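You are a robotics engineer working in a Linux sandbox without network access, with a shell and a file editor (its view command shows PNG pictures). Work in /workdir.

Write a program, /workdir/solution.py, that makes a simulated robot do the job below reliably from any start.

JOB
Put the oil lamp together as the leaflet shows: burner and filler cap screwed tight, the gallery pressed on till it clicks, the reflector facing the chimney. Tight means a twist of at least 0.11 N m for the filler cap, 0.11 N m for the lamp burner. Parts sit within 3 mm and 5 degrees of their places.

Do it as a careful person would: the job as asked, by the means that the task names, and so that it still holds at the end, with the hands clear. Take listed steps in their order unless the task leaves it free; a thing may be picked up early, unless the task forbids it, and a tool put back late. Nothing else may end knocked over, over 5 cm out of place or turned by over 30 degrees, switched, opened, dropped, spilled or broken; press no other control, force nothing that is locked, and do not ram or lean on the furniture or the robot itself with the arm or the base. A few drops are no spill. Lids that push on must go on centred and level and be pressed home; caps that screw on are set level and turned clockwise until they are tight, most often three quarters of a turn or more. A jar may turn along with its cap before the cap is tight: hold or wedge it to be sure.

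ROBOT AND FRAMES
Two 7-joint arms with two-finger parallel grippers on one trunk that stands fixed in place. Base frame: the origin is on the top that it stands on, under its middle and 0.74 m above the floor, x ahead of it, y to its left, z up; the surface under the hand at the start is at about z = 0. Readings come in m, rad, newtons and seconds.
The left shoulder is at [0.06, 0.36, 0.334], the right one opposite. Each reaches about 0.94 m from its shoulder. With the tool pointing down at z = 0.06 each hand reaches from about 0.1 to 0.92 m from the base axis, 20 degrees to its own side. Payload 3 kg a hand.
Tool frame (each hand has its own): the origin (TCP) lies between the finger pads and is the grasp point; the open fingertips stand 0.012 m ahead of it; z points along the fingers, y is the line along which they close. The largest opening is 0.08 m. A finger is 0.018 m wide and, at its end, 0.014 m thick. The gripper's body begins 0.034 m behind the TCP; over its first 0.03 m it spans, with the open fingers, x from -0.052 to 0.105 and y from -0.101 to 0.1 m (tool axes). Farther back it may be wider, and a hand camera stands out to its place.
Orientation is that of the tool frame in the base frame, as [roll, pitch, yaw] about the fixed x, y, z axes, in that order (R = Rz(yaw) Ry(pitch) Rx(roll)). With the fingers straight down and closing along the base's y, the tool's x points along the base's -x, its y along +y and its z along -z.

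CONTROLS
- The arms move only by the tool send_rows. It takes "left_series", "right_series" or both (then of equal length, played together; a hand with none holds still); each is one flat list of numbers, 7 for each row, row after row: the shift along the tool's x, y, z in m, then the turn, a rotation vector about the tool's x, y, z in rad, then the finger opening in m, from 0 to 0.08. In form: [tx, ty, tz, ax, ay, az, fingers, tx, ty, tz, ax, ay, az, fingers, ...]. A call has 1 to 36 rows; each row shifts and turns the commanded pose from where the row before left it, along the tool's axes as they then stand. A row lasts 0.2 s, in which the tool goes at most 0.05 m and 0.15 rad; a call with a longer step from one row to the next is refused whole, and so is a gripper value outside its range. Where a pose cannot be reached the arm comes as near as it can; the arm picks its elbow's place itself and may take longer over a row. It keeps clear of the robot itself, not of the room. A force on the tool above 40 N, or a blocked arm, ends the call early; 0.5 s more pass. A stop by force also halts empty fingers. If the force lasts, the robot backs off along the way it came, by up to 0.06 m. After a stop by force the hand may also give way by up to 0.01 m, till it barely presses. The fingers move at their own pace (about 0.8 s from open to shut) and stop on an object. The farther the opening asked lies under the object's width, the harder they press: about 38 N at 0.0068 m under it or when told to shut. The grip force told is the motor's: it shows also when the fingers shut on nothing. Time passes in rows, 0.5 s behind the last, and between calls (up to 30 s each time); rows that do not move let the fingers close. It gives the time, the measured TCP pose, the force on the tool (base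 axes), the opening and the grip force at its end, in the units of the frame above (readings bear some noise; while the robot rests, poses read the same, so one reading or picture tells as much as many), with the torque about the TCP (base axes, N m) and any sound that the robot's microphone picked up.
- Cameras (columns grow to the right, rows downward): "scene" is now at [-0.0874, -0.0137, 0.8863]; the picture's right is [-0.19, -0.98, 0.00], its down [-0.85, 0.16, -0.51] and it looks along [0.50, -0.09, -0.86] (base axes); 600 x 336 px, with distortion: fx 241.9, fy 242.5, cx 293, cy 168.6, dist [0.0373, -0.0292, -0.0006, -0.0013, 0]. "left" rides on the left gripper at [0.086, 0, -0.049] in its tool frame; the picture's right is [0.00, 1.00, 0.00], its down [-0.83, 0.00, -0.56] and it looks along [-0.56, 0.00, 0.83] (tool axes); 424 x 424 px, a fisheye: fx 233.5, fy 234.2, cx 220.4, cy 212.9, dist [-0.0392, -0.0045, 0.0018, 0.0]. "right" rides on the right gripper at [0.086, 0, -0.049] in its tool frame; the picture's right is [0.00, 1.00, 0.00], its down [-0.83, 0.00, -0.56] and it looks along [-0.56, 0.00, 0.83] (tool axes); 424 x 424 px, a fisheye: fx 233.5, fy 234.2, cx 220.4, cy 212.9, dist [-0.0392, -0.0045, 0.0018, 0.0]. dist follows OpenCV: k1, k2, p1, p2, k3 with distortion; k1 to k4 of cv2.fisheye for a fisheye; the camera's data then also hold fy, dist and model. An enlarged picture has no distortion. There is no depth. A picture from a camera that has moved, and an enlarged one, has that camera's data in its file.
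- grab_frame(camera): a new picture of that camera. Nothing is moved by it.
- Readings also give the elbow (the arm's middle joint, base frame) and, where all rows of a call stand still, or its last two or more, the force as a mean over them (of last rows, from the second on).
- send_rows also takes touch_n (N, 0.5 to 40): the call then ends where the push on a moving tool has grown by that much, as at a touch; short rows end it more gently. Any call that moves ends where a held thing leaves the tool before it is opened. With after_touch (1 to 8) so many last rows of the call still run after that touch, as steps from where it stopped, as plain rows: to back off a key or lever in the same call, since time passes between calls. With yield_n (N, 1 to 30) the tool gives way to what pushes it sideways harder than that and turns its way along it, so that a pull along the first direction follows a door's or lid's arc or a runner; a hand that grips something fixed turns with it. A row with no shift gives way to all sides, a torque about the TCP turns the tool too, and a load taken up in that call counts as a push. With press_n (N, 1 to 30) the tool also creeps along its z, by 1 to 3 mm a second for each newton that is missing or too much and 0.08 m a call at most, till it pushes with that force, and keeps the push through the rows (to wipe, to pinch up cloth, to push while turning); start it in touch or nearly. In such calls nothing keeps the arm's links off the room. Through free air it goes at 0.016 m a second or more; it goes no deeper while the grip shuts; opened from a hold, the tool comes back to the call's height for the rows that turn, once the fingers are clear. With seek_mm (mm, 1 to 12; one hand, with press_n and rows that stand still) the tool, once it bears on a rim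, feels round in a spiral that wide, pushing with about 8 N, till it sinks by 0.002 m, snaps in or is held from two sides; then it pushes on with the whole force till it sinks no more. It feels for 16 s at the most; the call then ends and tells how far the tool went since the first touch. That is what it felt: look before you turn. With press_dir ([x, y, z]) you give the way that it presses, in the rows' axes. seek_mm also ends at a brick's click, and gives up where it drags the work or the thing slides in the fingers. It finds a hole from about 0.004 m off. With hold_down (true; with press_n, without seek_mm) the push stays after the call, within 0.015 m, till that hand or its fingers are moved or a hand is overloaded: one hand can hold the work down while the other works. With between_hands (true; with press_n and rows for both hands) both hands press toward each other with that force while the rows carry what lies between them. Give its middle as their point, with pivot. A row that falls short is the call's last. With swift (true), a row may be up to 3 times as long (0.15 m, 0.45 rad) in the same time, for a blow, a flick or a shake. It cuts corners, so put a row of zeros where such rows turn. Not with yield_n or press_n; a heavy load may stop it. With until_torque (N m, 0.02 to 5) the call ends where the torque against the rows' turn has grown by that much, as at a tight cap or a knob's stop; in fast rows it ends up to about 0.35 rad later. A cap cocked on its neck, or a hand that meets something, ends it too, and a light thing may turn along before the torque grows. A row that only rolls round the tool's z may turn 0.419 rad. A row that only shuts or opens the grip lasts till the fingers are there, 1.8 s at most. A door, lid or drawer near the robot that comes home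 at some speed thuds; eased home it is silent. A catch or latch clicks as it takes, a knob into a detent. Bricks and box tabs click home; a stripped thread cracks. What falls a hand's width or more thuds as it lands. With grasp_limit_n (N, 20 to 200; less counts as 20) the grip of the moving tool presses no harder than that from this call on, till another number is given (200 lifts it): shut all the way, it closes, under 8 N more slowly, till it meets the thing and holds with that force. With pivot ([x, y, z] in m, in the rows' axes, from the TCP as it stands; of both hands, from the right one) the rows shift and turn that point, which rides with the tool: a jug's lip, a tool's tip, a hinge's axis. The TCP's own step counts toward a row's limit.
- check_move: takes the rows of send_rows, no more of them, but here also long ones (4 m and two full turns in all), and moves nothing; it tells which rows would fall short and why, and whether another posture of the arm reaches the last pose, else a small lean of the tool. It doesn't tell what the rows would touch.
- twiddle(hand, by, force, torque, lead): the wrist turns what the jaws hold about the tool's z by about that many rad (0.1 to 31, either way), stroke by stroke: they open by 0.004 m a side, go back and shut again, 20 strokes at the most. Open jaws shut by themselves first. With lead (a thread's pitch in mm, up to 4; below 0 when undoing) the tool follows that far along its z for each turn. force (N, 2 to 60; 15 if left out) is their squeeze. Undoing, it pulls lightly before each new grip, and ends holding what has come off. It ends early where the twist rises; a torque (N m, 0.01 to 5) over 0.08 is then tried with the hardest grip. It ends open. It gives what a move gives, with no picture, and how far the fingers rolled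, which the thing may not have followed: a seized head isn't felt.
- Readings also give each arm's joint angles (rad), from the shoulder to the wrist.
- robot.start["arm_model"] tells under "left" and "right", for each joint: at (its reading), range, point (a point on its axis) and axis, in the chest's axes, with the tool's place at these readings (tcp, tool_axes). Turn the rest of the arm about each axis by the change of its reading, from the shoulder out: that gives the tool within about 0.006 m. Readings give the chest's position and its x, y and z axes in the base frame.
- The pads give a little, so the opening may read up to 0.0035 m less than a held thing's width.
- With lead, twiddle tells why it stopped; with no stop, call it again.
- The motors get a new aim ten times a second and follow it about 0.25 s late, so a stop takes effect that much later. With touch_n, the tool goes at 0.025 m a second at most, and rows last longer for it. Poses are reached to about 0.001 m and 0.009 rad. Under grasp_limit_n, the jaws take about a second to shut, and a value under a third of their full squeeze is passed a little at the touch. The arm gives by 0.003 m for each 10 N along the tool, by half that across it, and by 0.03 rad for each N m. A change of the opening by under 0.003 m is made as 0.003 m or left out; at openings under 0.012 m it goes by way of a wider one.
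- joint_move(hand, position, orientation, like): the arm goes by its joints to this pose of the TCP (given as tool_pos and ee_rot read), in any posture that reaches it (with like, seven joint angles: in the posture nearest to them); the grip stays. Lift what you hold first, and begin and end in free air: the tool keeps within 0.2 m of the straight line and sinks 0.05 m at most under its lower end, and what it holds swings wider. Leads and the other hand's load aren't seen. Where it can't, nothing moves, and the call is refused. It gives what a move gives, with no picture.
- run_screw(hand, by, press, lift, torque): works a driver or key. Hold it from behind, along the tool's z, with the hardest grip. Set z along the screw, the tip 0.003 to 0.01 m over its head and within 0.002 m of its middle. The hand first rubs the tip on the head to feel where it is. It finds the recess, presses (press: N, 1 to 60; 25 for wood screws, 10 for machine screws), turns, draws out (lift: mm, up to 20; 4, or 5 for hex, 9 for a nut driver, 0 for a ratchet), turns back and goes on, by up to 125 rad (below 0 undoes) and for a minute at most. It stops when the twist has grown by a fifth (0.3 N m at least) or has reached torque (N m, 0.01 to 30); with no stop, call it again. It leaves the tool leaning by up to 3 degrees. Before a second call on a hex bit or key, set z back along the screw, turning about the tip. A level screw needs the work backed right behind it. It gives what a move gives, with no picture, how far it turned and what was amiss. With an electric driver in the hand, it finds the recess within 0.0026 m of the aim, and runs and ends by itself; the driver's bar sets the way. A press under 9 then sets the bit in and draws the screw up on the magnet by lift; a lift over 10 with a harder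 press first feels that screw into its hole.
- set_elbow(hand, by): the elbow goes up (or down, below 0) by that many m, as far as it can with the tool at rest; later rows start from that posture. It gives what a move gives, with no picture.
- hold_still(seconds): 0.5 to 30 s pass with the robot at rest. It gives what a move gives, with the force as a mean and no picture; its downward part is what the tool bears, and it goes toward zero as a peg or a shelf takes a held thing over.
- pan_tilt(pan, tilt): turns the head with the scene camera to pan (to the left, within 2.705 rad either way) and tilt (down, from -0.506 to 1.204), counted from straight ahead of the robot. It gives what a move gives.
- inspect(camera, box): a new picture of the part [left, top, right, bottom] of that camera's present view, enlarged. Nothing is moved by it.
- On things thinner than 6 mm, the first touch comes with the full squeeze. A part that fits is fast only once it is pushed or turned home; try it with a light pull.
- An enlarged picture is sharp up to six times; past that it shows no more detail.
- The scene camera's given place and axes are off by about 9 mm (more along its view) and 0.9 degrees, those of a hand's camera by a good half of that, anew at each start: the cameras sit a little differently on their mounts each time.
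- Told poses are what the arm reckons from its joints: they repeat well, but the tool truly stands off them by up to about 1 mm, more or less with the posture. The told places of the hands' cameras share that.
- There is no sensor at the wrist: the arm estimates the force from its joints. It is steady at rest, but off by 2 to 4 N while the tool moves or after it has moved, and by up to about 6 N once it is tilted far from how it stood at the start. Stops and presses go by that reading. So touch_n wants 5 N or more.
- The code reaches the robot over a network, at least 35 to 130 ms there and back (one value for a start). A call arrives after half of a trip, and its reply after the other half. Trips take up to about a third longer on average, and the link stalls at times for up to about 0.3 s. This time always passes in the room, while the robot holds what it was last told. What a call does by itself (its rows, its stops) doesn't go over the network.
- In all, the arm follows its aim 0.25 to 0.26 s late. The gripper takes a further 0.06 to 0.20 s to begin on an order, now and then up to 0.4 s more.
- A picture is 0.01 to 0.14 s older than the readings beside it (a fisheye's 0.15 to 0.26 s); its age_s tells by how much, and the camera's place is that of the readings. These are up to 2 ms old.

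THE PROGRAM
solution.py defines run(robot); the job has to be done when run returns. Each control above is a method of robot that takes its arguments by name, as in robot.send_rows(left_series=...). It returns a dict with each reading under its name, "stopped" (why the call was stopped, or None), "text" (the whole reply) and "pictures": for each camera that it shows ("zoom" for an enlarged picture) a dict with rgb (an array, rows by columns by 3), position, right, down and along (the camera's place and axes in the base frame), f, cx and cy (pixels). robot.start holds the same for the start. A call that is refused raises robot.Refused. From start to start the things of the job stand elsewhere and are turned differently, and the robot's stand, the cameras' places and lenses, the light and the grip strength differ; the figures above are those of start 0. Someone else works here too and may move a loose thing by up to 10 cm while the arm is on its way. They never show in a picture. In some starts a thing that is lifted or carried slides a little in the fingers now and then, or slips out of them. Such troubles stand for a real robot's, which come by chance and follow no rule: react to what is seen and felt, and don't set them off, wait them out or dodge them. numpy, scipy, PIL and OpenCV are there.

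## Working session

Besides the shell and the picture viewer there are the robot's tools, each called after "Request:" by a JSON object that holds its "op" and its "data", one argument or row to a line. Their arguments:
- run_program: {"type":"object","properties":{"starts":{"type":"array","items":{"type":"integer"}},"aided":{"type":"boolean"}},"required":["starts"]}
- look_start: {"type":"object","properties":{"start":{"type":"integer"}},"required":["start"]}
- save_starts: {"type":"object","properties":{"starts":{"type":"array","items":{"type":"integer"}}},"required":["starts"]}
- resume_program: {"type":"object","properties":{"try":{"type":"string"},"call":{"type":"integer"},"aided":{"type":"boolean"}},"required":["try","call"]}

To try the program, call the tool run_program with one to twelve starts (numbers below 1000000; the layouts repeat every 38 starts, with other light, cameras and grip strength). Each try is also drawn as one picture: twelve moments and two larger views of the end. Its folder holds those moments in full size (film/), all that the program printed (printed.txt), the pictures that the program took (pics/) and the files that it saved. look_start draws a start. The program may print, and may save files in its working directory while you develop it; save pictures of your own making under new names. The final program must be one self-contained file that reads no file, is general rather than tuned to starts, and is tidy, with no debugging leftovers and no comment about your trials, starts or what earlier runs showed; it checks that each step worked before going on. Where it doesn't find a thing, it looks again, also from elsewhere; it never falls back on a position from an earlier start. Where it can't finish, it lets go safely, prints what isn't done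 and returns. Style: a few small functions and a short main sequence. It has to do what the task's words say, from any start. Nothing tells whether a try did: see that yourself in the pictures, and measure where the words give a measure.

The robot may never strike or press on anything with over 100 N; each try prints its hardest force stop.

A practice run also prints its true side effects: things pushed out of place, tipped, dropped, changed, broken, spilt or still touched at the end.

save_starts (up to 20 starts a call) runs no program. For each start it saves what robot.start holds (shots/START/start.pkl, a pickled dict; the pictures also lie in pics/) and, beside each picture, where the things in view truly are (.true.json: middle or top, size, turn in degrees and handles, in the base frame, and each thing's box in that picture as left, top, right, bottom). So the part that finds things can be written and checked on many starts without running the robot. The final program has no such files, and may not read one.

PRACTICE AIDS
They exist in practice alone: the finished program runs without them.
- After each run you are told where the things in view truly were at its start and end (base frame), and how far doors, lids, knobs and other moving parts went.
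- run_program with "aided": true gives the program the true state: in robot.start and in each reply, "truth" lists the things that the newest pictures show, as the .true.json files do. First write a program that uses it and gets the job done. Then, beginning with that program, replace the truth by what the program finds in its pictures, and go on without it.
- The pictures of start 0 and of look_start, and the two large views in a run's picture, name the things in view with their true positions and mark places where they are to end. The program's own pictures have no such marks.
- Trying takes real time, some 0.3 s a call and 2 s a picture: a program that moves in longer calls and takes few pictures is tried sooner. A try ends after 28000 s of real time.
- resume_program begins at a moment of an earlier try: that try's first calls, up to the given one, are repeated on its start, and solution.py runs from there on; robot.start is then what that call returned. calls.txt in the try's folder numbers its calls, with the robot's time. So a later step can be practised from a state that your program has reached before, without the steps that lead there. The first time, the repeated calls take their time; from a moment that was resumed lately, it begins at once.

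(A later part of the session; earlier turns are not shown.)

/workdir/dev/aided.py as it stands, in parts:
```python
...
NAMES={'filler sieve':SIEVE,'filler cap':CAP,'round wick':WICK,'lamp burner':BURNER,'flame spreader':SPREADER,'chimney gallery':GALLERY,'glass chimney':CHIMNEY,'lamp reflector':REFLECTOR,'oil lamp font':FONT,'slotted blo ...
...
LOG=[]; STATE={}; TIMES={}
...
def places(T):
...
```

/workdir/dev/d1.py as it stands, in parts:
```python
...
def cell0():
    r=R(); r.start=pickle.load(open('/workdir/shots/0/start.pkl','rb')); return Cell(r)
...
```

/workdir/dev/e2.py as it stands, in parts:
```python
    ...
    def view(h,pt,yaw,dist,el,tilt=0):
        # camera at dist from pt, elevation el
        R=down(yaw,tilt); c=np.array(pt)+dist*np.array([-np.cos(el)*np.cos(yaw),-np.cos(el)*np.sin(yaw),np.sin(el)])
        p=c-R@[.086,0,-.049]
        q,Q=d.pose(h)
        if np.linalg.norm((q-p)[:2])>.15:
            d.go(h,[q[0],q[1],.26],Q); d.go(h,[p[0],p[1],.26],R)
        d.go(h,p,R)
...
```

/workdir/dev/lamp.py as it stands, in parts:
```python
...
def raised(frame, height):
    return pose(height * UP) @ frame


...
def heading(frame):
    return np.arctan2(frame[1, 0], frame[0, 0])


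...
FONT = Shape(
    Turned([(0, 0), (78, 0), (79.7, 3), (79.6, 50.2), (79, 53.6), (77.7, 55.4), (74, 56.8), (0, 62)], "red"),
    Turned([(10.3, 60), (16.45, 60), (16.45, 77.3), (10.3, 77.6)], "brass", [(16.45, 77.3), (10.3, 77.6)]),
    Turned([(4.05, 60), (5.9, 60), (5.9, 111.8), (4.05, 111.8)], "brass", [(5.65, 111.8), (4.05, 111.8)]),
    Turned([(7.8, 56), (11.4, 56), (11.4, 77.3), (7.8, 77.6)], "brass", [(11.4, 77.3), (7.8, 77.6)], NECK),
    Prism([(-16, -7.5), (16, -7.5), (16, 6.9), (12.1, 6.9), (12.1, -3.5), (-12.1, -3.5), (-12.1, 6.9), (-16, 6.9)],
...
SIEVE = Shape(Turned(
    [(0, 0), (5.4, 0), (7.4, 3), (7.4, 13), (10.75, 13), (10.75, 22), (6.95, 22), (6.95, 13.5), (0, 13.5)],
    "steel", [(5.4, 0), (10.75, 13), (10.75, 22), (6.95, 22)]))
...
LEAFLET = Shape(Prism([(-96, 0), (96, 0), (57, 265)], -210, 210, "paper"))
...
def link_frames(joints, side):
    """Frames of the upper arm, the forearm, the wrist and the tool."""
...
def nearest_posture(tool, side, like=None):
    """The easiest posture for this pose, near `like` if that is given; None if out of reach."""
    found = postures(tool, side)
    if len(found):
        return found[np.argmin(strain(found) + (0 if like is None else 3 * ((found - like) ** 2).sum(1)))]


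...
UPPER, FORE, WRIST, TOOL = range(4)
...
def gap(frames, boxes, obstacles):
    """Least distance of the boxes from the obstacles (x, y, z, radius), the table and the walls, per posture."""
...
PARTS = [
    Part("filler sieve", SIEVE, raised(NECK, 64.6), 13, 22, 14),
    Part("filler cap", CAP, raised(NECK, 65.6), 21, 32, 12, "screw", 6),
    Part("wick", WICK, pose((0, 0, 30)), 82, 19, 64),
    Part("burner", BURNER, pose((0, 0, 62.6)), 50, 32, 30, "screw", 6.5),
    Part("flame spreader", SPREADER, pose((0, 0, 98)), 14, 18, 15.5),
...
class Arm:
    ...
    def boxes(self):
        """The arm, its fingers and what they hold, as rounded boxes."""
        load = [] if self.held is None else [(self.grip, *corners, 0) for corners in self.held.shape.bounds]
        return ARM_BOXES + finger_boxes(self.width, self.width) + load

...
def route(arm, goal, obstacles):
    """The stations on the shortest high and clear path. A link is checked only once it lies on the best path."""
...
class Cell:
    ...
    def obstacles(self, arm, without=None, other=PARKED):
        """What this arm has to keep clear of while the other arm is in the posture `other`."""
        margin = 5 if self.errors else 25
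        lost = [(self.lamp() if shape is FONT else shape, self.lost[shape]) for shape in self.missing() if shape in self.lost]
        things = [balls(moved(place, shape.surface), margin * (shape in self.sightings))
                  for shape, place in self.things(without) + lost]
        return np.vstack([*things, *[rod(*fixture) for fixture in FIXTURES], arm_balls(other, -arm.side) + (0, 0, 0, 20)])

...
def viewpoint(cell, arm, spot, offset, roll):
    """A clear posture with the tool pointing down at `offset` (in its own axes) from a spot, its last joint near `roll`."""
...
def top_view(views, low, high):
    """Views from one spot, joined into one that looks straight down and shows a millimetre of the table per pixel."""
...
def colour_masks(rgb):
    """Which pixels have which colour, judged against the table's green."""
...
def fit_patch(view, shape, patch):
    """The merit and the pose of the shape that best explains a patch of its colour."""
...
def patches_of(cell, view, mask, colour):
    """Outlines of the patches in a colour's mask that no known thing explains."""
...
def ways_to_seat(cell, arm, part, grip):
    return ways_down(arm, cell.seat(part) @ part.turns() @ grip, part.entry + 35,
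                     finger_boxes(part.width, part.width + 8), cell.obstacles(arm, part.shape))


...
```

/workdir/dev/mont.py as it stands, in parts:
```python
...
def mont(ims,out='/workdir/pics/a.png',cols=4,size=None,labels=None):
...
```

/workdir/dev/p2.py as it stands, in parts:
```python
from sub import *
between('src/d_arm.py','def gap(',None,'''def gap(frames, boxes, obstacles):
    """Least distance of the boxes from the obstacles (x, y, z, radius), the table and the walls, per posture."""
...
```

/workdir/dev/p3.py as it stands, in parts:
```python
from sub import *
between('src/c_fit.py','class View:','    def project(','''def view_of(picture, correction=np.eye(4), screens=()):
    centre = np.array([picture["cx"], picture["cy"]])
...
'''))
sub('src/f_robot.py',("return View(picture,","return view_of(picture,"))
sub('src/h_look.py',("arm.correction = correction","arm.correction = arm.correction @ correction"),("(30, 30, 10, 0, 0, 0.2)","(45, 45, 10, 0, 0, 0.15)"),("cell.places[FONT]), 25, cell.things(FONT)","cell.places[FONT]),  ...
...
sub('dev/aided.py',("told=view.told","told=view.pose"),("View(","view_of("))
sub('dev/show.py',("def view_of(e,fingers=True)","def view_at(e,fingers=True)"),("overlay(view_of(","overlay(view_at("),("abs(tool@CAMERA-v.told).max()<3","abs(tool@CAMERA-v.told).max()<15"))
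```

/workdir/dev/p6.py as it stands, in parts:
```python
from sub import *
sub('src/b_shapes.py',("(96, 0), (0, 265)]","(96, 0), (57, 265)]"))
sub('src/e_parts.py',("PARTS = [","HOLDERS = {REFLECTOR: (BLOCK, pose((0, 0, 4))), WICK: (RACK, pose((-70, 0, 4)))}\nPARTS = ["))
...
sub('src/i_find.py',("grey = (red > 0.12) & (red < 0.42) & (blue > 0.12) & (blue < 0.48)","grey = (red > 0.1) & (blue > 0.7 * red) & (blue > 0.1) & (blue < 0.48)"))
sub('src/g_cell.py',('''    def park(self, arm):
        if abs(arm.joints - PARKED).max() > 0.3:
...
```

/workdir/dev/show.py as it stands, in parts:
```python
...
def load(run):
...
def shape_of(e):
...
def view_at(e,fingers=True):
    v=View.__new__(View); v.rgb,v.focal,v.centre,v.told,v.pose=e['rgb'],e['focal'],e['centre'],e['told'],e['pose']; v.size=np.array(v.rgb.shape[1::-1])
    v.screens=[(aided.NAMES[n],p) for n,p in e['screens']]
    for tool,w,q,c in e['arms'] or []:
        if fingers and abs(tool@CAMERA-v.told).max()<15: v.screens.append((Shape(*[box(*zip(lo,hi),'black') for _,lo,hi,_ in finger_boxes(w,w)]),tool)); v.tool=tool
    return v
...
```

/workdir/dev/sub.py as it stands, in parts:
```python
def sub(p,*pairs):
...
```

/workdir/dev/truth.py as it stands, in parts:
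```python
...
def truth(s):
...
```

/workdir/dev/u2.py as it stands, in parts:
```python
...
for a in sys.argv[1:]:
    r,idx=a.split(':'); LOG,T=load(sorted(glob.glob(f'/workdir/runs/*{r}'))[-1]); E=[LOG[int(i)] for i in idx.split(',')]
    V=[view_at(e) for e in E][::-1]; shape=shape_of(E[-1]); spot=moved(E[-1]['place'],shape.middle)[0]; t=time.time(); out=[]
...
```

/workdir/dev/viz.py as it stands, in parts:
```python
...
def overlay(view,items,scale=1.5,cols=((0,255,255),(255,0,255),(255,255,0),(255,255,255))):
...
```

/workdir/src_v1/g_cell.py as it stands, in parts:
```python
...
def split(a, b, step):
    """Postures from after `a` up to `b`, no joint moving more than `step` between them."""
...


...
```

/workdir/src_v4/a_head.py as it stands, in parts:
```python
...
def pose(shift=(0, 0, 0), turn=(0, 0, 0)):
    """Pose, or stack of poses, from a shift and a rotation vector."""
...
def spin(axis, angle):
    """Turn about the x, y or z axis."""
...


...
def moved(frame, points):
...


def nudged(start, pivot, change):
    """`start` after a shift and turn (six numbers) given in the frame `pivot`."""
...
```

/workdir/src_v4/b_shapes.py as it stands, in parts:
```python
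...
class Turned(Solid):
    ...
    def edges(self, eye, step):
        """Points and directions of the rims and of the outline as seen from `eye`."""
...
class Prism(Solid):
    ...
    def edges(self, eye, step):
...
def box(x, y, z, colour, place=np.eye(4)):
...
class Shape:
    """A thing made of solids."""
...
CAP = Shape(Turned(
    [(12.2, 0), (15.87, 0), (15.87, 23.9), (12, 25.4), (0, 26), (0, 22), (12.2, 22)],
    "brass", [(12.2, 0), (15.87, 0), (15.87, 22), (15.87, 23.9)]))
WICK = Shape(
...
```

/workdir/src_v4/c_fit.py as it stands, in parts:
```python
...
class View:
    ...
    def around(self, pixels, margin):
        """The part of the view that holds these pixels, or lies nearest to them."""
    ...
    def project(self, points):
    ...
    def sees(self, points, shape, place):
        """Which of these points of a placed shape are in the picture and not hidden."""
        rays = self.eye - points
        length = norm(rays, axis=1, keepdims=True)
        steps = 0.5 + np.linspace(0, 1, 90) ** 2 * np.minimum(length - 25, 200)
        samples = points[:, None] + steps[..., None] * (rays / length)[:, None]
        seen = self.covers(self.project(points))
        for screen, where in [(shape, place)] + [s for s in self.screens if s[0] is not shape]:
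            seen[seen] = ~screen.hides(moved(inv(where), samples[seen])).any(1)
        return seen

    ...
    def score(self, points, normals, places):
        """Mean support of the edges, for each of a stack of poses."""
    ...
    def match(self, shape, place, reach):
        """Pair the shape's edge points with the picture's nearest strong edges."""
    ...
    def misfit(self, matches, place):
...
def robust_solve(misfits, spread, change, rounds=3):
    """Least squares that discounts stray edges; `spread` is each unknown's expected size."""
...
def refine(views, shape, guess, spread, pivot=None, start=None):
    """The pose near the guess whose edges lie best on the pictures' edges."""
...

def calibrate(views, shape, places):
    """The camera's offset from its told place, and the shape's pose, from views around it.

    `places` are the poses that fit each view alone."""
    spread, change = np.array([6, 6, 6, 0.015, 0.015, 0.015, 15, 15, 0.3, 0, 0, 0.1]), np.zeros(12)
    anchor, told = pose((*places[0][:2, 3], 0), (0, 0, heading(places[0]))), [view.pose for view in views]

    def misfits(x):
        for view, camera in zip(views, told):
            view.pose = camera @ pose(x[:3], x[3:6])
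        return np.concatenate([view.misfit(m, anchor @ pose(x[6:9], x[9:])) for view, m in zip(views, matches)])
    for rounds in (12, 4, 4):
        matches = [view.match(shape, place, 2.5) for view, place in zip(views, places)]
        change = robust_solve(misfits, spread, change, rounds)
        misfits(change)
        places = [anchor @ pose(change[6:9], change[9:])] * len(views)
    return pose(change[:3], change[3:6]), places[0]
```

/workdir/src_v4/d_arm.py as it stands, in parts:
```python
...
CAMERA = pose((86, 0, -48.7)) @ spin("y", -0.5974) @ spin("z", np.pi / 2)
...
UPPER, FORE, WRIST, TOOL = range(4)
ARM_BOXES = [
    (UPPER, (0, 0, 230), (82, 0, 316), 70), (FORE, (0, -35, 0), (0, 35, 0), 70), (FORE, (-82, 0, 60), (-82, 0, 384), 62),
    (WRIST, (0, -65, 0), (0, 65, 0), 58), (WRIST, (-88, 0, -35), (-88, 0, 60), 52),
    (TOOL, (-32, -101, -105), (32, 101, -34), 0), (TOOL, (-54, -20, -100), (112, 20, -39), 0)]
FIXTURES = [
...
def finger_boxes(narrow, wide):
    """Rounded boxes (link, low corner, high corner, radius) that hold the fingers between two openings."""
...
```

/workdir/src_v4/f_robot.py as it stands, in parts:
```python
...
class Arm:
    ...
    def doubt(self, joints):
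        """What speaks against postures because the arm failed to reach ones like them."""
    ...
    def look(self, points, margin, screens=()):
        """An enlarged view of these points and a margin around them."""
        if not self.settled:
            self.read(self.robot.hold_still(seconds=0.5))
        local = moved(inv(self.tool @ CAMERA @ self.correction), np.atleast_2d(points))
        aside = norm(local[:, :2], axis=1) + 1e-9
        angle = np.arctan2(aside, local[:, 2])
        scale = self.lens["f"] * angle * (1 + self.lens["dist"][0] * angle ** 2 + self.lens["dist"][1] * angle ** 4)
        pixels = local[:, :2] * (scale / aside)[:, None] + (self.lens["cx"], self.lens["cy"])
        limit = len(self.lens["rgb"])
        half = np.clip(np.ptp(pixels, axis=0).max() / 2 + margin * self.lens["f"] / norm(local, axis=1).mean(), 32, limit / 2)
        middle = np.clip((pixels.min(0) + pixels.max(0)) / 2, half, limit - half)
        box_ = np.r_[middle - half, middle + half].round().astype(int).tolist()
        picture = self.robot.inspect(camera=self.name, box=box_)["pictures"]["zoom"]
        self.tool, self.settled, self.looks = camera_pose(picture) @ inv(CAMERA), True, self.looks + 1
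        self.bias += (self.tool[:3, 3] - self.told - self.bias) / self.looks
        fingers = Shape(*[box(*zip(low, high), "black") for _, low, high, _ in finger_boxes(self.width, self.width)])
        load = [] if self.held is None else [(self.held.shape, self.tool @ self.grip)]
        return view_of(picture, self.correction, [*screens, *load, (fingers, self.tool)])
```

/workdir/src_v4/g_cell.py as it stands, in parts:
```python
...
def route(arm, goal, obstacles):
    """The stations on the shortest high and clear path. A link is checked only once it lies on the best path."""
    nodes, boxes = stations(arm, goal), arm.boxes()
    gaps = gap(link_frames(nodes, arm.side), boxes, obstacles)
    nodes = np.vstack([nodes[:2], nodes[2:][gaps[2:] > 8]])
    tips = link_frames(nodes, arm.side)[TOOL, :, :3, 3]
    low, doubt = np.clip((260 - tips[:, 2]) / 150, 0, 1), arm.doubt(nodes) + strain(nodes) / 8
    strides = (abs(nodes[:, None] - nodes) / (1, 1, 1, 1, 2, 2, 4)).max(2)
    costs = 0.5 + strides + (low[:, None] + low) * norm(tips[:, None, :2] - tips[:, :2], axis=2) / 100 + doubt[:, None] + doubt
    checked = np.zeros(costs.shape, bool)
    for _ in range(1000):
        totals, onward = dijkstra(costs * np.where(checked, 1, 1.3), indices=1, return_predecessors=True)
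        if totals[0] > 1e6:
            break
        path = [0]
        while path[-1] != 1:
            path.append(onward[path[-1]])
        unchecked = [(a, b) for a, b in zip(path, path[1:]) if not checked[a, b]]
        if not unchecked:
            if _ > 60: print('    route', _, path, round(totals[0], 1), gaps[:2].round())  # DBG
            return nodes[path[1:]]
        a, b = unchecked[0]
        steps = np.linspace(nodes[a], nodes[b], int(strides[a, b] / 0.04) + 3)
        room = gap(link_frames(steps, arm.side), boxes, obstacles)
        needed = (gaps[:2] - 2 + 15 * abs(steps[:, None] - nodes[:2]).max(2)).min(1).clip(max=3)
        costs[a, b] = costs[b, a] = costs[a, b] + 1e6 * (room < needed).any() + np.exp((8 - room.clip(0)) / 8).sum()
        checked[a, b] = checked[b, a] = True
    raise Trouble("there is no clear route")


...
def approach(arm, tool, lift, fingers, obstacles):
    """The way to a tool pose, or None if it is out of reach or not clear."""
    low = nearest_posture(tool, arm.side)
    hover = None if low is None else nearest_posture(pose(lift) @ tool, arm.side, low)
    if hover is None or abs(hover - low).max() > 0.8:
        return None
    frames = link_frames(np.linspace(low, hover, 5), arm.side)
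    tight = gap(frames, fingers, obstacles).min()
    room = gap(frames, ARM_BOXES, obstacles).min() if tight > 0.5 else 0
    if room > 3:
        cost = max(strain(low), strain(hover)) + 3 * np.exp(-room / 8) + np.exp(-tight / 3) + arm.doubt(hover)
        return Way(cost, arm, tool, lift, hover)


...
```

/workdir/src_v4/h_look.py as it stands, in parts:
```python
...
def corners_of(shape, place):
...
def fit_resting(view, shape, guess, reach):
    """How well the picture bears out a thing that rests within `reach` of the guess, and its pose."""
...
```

```bash
cd /workdir/dev; cat > u3.py <<'E'
from viz import *
import aided,glob,sys,time
from show import *
ims=[];labs=[]
for a in sys.argv[1:]:
    r,i=a.split(':'); LOG,T=load(sorted(glob.glob(f'/workdir/runs/*{r}'))[-1]); e=LOG[int(i)]; v=view_at(e); shape=shape_of(e); p0=e['place']
    for flip in (0,1):
        g=p0@pose(shape.middle*(0,0,1))@spin('y',np.pi*flip)@pose(-shape.middle*(0,0,1)); q,p=fit_resting(v,shape,g,5); ed=v.edges(shape,p)
        w=v.around(v.project(corners_of(shape,p)),14); s=380/max(w.size)
        ims.append(overlay(w,[(shape,p)],s)[:380,:380]); labs.append(f"{q:.2f} n{len(ed[0])} ev{(q-.4)*len(ed[0]):.0f}")
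mont(ims,cols=4,labels=labs)
E
python3 u3.py 032_start218:98 032_start218:96 032_start213:151 032_start213:148
```

```text
(no output)
```

View /workdir/pics/a.png

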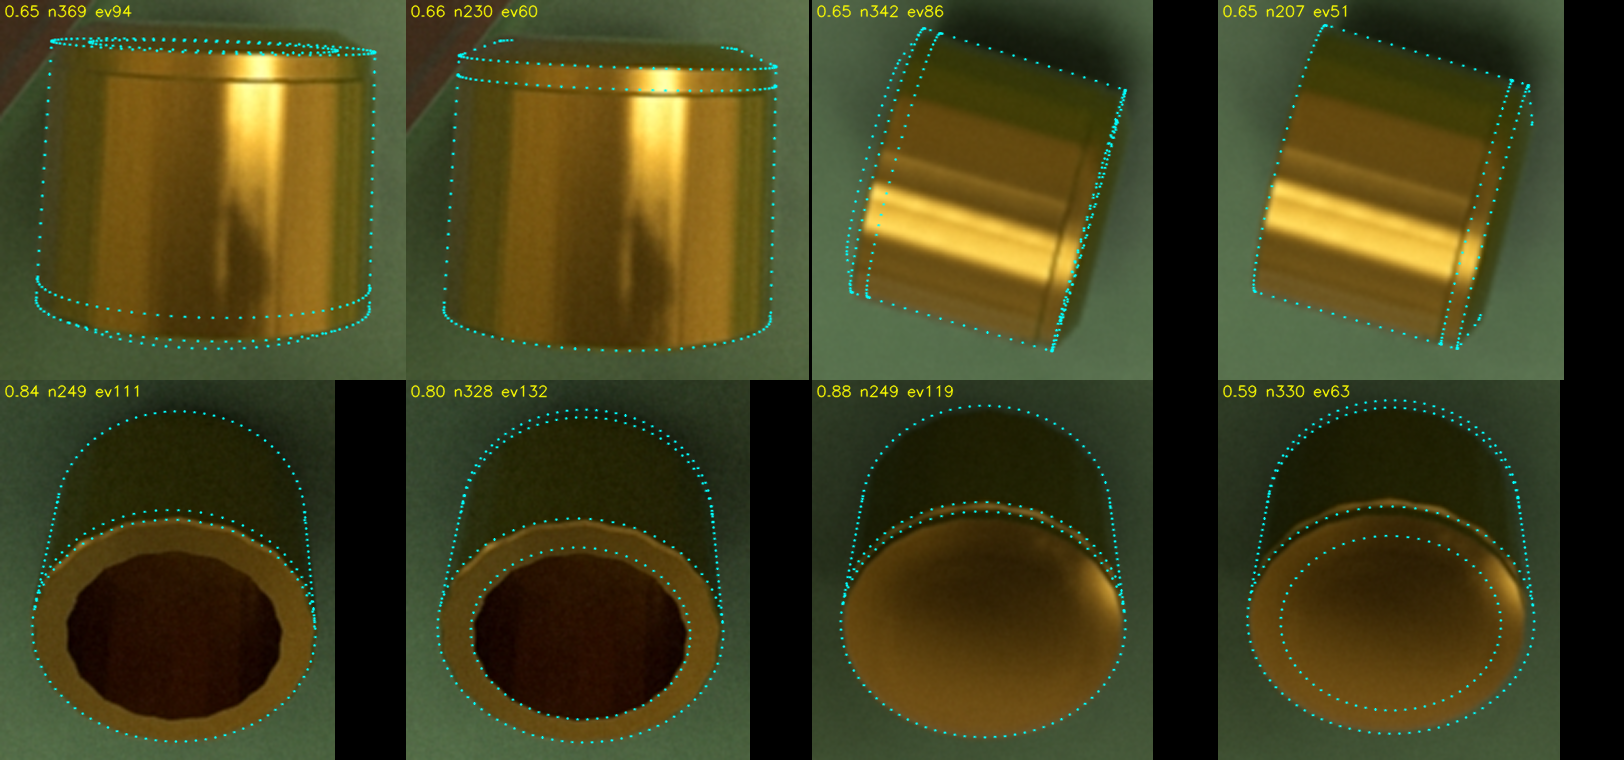

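```bash
cd /workdir/dev; for s in 213 215 217 220; do python3 show.py /workdir/runs/032_start$s | tr ' ' '\n' | grep -A3 "loose/reflector" | tr '\n' ' ' | cut -c1-200; echo; done; grep -A12 "^reflector: DROP" ../runs/032_start220/out.txt | cut -c1-150; cat > u4.py <<'E'
from viz import *
import aided,glob,sys
from show import *
from d1 import cell0
import lamp
LOG,T=load(sorted(glob.glob(f'/workdir/runs/*{sys.argv[1]}'))[-1]); V=[view_at(e,False) for e in LOG if e['tag']=='A'][:13]
v=top_view(V,np.array([-40,-700]),np.array([1250,700])); c=cell0(); m=colour_masks(v.rgb)['paper']
P=patches_of(c,v,m,'paper'); im=v.rgb.copy()
for p in P:
    a=cv2.contourArea(p)/LEAFLET.radius**2
    if a>.15:
        q,pl=fit_patch(v,LEAFLET,p); print(a,q,None if pl is None else (pl[:3,3],heading(pl))); cv2.polylines(im,[p.astype(np.int32)],True,(255,0,255),2)
        if pl is not None: v.rgb=im; im=overlay(v,[(LEAFLET,pl)],1)
print(aided.places(__import__('truth').truth(int(sys.argv[1][-3:])%38))[LEAFLET][:2])
mont([cv2.resize(x[:800,200:1100],None,fx=.7,fy=.7,interpolation=cv2.INTER_AREA) for x in (im,np.dstack([m*255]*3))],cols=2)
E
python3 u4.py 032_start211
```

```text
243:loose/reflector@1087 244:hand/lamp@1097 245:A/lamp@1114 246:A/lamp@1114 

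165:loose/reflector@633 166:hand/lamp@643 167:A/lamp@660 168:A/lamp@660 -- 218:loose/reflector@767 219:hand/lamp@773 220:hand/lamp@776 221:hand/lamp@779 

115:loose/reflector@432 116:hand/lamp@445 117:A/lamp@462 118:A/lamp@462 

176:loose/reflector@595 177:hand/lamp@606 178:A/lamp@623 179:A/lamp@623 

reflector: DROP
  locate ['lamp reflector'] [ 341.41 -255.8     0.  ] 911.1
  locate ['lamp reflector'] None 917.3
  locate ['lamp reflector'] [130.   0.   0.] 926.8
  locate ['lamp reflector'] [330.   0.   0.] 939.7
  locate ['lamp reflector'] [530.   0.   0.] 943.2
  locate ['lamp reflector'] [130. 240.   0.] 946.2
  locate ['lamp reflector'] [330. 240.   0.] 951.8
  locate ['lamp reflector'] [530. 240.   0.] 955.0
  locate ['lamp reflector'] [ 130. -240.    0.] 958.4
  locate ['lamp reflector'] [ 330. -240.    0.] 968.7
  locate ['lamp reflector'] [ 530. -240.    0.] 972.0
  locate ['lamp reflector'] [130. 480.   0.] 976.2
1.3836727350973053 1.0547512780421033 (array([ 98.95, 457.09,   0.  ]), np.float64(-0.5426817544786727))
1.3913132431946214 1.1626205602611188 (array([ 104.4 , -445.03,    0.  ]), np.float64(0.5449551962043794))
4.871159022043184 1.1680139589224308 (array([686.3 , 199.34,  -0.05]), np.float64(-0.3189859724431343))
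[[  0.95   0.31   0.   640.  ]
 [ -0.31   0.95   0.    88.  ]]
```

View /workdir/pics/a.png

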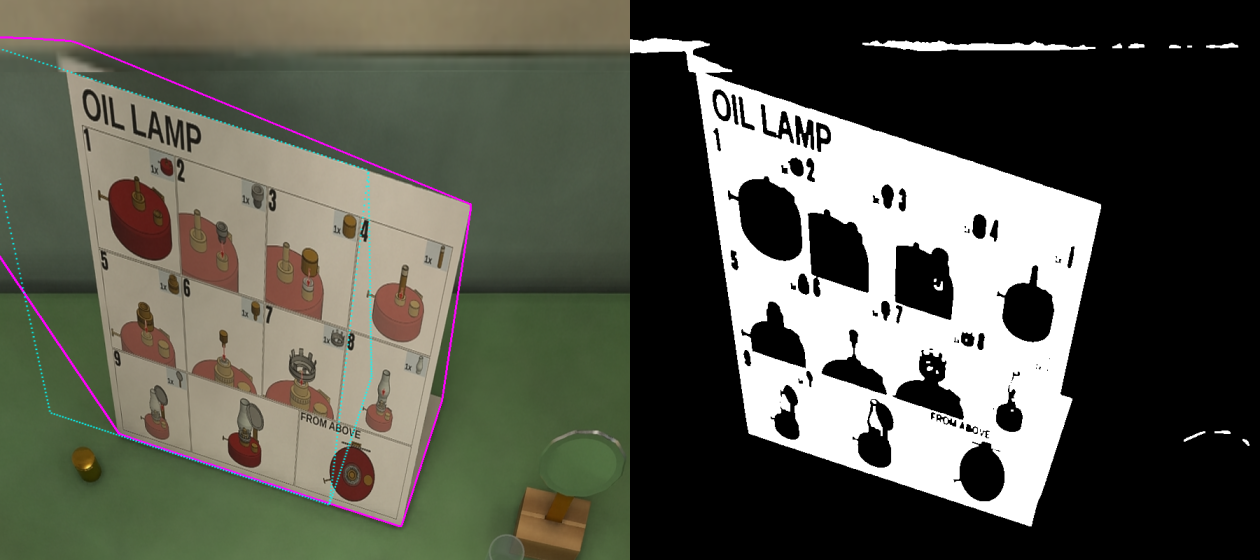

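```bash
cd /workdir/dev; cat > u5.py <<'E'
from viz import *
import aided,glob,sys
from show import *
ims=[]
for a in sys.argv[1:]:
    r,i=a.split(':'); LOG,T=load(sorted(glob.glob(f'/workdir/runs/*{r}'))[-1]); e=LOG[int(i)]; v=view_at(e,False); s=dict(e['screens']); 
    spot=LOG[int(i)-1]['place'][:3,3]*(1,1,0); t=top_view([v],spot[:2]-260,spot[:2]+260); m=colour_masks(t.rgb); im=t.rgb//3
    for col,cc in dict(red=(255,0,0),brass=(255,255,0),wood=(200,120,60),steel=(200,200,200),glass=(0,120,255)).items(): im[m[col]>0]=cc
    ims+=[t.rgb,im]
mont(ims[::2]+ims[1::2],cols=len(ims)//2,size=380)
E
python3 u5.py 032_start213:244 032_start215:166 032_start217:116 032_start220:177
```

```text
(no output)
```

View /workdir/pics/a.png

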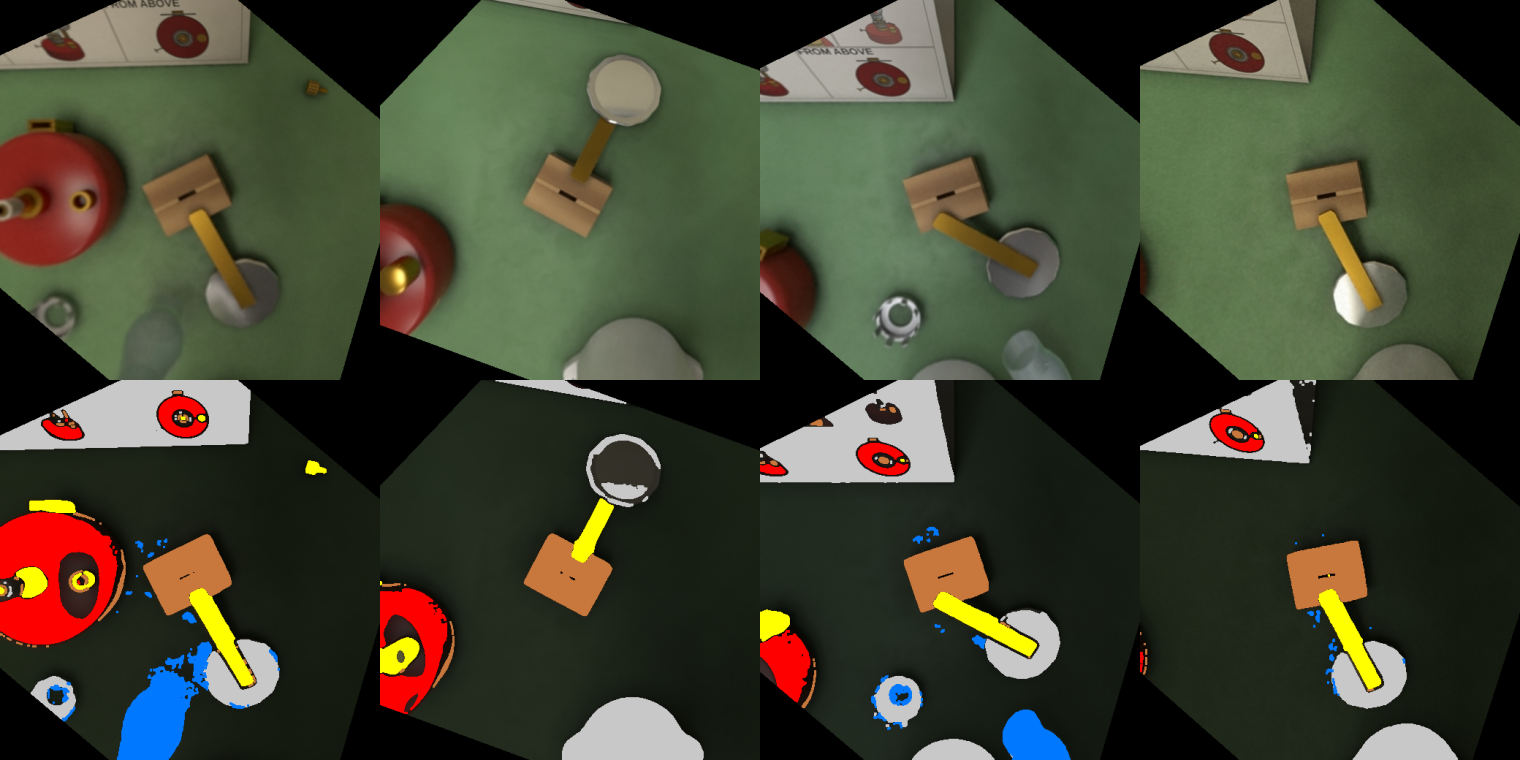

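```bash
cd /workdir/dev; cat sub.py; cat > st.py <<'E'
"""rebuild a Cell from a logged view"""
from viz import *
import aided,glob,sys,time
from show import *
from d1 import cell0
import lamp
PN={p.name:p for p in PARTS}
def state(r,i):
    LOG,T=load(sorted(glob.glob(f'/workdir/runs/*{r}'))[-1]); e=LOG[i]; c=cell0(); c.fitted=[PN[n] for n in e['fitted']]; c.errors=[(np.zeros(2),np.zeros(2))]
    for n,p in e['screens']:
        if aided.NAMES[n] not in [f.shape for f in c.fitted]: c.places[aided.NAMES[n]]=p
    if e['shape']!='lamp': c.places[aided.NAMES[e['shape']]]=e['place']
    c.places[FONT]=e['font']
    for a,(tool,w,q,corr) in zip(c.arms,e['arms']): a.tool,a.width,a.joints=tool,w,q; a.reaches=lambda g:True
    return c,e
E
cat > u6.py <<'E'
from st import *
c,e=state('032_start211',24); a=c.arms[1]; part=PARTS[0]; print(a.joints,c.arms[0].joints)
t=raised(a.tool,-60); a.held=part; a.grip=inv(t)@c.places.pop(SIEVE); a.width=20.5
ways=ways_to_seat(c,a,part,inv(a.grip)); print(len(ways))
for w in ways[:5]:
    print(round(w.cost,2),w.hover,gap(link_frames(np.array([a.joints,w.hover]),a.side),a.boxes(),c.obstacles(a,other=c.arms[0].joints)))
    try: print(route(a,w.hover,c.obstacles(a,other=c.arms[0].joints)))
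    except Trouble as t: print(t, [None if q is None else q.round(2) for q in [nearest_posture(raised(link_frames(w.hover,a.side)[TOOL],h),a.side,w.hover) for h in (50,110,180,260)]])
c,e=state('032_start213',93); a=c.arms[0]; print(a.joints,a.tool[:3,3]); c.places.pop(SIEVE); a.failures=[np.array([1.6,.98,-.93,2.96,1.21,.19,-2.11])]
g=viewpoint(c,a,np.array([321.15,521.94,0]),(0,0,-330),-2.2); R=route(a,g,c.obstacles(a,other=c.arms[1].joints)); print(R)
for p,q in zip([a.joints,*R],R): print(link_frames(np.linspace(p,q,6),1)[TOOL,:,:3,3].round().tolist(), gap(link_frames(np.linspace(p,q,6),1),a.boxes(),c.obstacles(a)))
E
python3 u6.py; grep -n "^ *26[01]\b" ../runs/032_start213/calls.txt | cut -c1-400
```

```text
def sub(p,*pairs):
    p='/workdir/'+p; s=open(p).read()
    for a,b in pairs:
        assert a in s,(p,a); s=s.replace(a,b)
    open(p,'w').write(s)
def between(p,a,b,new):
    p='/workdir/'+p; s=open(p).read(); i=s.index(a); j=s.index(b,i) if b else len(s); open(p,'w').write(s[:i]+new+s[j:])
[ 0.8   0.22 -0.07  2.63  0.6   0.21  1.85] [-1.17 -0.25 -0.02  0.95 -0.    2.6  -0.19]
2
5.75 [ 0.26  0.89  1.66  3.02 -1.37  2.   -3.11] [20.38 17.54]
there is no clear route [array([ 0.19,  1.25,  1.81,  3.03, -1.31,  2.37, -3.14]), array([ 0.15,  1.32,  2.07,  2.99, -1.14,  2.49, -3.22]), array([ 0.19,  1.37,  2.3 ,  2.9 , -0.96,  2.62, -3.28]), array([ 0.25,  1.34,  2.48,  2.73, -0.84,  2.75, -3.34])]
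5.82 [ 2.04 -0.15  0.06  3.02 -0.9   1.25 -3.37] [20.38 21.58]
there is no clear route [array([ 2.69, -0.47, -0.61,  3.03, -0.96,  1.6 , -3.39]), array([ 2.48, -0.67, -0.31,  3.02, -0.86,  1.74, -3.58]), array([ 2.7 , -0.89, -0.42,  2.92, -0.87,  2.08, -3.63]), array([ 0.28,  1.33,  2.39,  2.66, -0.73,  2.78, -3.12])]
[ 1.57  0.94 -0.93  2.98  1.13  0.15 -2.05] [321.2  493.54  75.11]
    route 69 [0, np.int32(25), np.int32(67), np.int32(1)] 12.8 [23. 50.]
[[ 1.47  1.53 -1.24  2.72 -0.68  0.8  -1.28]
 [ 0.29 -0.11 -0.43  2.09  0.42  1.4  -0.03]
 [-0.31 -0.81 -0.23  2.77 -0.18  1.17 -2.14]]
[[321.0, 493.0, 75.0], [330.0, 511.0, 74.0], [333.0, 540.0, 90.0], [338.0, 572.0, 129.0], [350.0, 598.0, 190.0], [376.0, 608.0, 265.0]] [22.56 41.11 34.94 31.64 32.03 33.1 ]
[[376.0, 608.0, 265.0], [349.0, 595.0, 143.0], [354.0, 524.0, 68.0], [410.0, 432.0, 75.0], [493.0, 369.0, 182.0], [542.0, 352.0, 375.0]] [33.1  50.   27.18 50.   50.   50.  ]
[[542.0, 352.0, 375.0], [500.0, 402.0, 372.0], [455.0, 442.0, 366.0], [409.0, 475.0, 357.0], [364.0, 501.0, 345.0], [321.0, 522.0, 330.0]] [50. 50. 50. 50. 50. 50.]
260:260 440.8 s inspect
261:261 457.1 s joint_move
```

```bash
cd /workdir/dev; cat > /tmp/e.py <<'E'
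from sub import *
sub('src/b_shapes.py',
 ('''[(12.2, 0), (15.87, 0), (15.87, 23.9), (12, 25.4), (0, 26), (0, 22), (12.2, 22)],
    "brass", [(12.2, 0),''','''[(11.85, 0), (15.87, 0), (15.87, 23.9), (12, 25.4), (0, 26), (0, 22), (11.85, 22)],
    "brass", [(11.85, 0),'''))
sub('src/c_fit.py',
 ("np.minimum(length - 25, 200)","np.minimum(length - 25, 280)"),
 ("np.linspace(0, 1, 90) ** 2","np.linspace(0, 1, 100) ** 2"),
 ('''def calibrate(views, shape, places):''','''def evidence(view, shape, place):
    """How much edge a placed shape explains, less what it claims in vain. Edges that fall together count once."""
    points, normals = view.edges(shape, place)
    _, single = np.unique(view.project(moved(place, points)) // 6, axis=0, return_index=True)
    return (view.score(points[single], normals[single], place) - 0.4) * len(single)


def triangulate(views, shape, places):
    """The pose that suits all views, from the poses that fit each view alone."""
    matches = [view.match(shape, place, 2.5) for view, place in zip(views, places)]
    pivot, spread = pose(moved(places[0], shape.middle)[0]), np.array([10, 10, 10, 0.2, 0.2, 0.2])

    def misfits(x):
        return np.concatenate([view.misfit(m, nudged(places[0], pivot, x)) for view, m in zip(views, matches)])
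    start = nudged(places[0], pivot, robust_solve(misfits, spread, np.zeros(6), 20))
    return refine(views, shape, start, spread / 4, pose(moved(start, shape.middle)[0]))


def calibrate(views, shape, places):'''))
sub('src/d_arm.py',
 ('''ARM_BOXES = [
''','''PALM = (TOOL, (-32, -101, -105), (32, 101, -34), 0)
ARM_BOXES = [
'''),
 ("    (TOOL, (-32, -101, -105), (32, 101, -34), 0), (TOOL, (-54","    PALM, (TOOL, (-54"))
sub('src/f_robot.py',
 ('''        fingers = Shape(*[box(*zip(low, high), "black") for _, low, high, _ in finger_boxes(self.width, self.width)])
''','''        hand = Shape(*[box(*zip(low, high), "robot") for _, low, high, _ in [PALM, *finger_boxes(self.width, self.width)]])
'''),("(fingers, self.tool)]","(hand, self.tool)]"))
sub('src/g_cell.py',
 ('''        room = gap(link_frames(steps, arm.side), boxes, obstacles)
''','''        frames = link_frames(steps, arm.side)
        room, dips = gap(frames, boxes, obstacles), frames[TOOL, :, 2, 3].min() < min(*tips[[a, b], 2], 230) - 30
'''),
 ("1e6 * (room < needed).any() +","1e6 * (dips or (room < needed).any()) +"),
 ("    if hover is None or abs(hover - low).max() > 0.8:","    if hover is None or abs(hover - low).max() > 0.8 or arm.doubt(hover) > 6:"))
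sub('dev/show.py',("for _,lo,hi,_ in finger_boxes(w,w)]","for _,lo,hi,_ in [PALM,*finger_boxes(w,w)]]"),
 ("if fingers and abs(tool@CAMERA-v.told).max()<15","if fingers and abs(tool@CAMERA-v.told).max()<15"))
E
PYTHONPATH=.:$PYTHONPATH python3 /tmp/e.py; python3 build.py; python3 sh.py 3 1 032_start208:75,61,88
```

```text
unused ['evidence', 'triangulate'] undefined [] lines 1511 long [133, 748, 783, 800, 827, 862, 1032]
```

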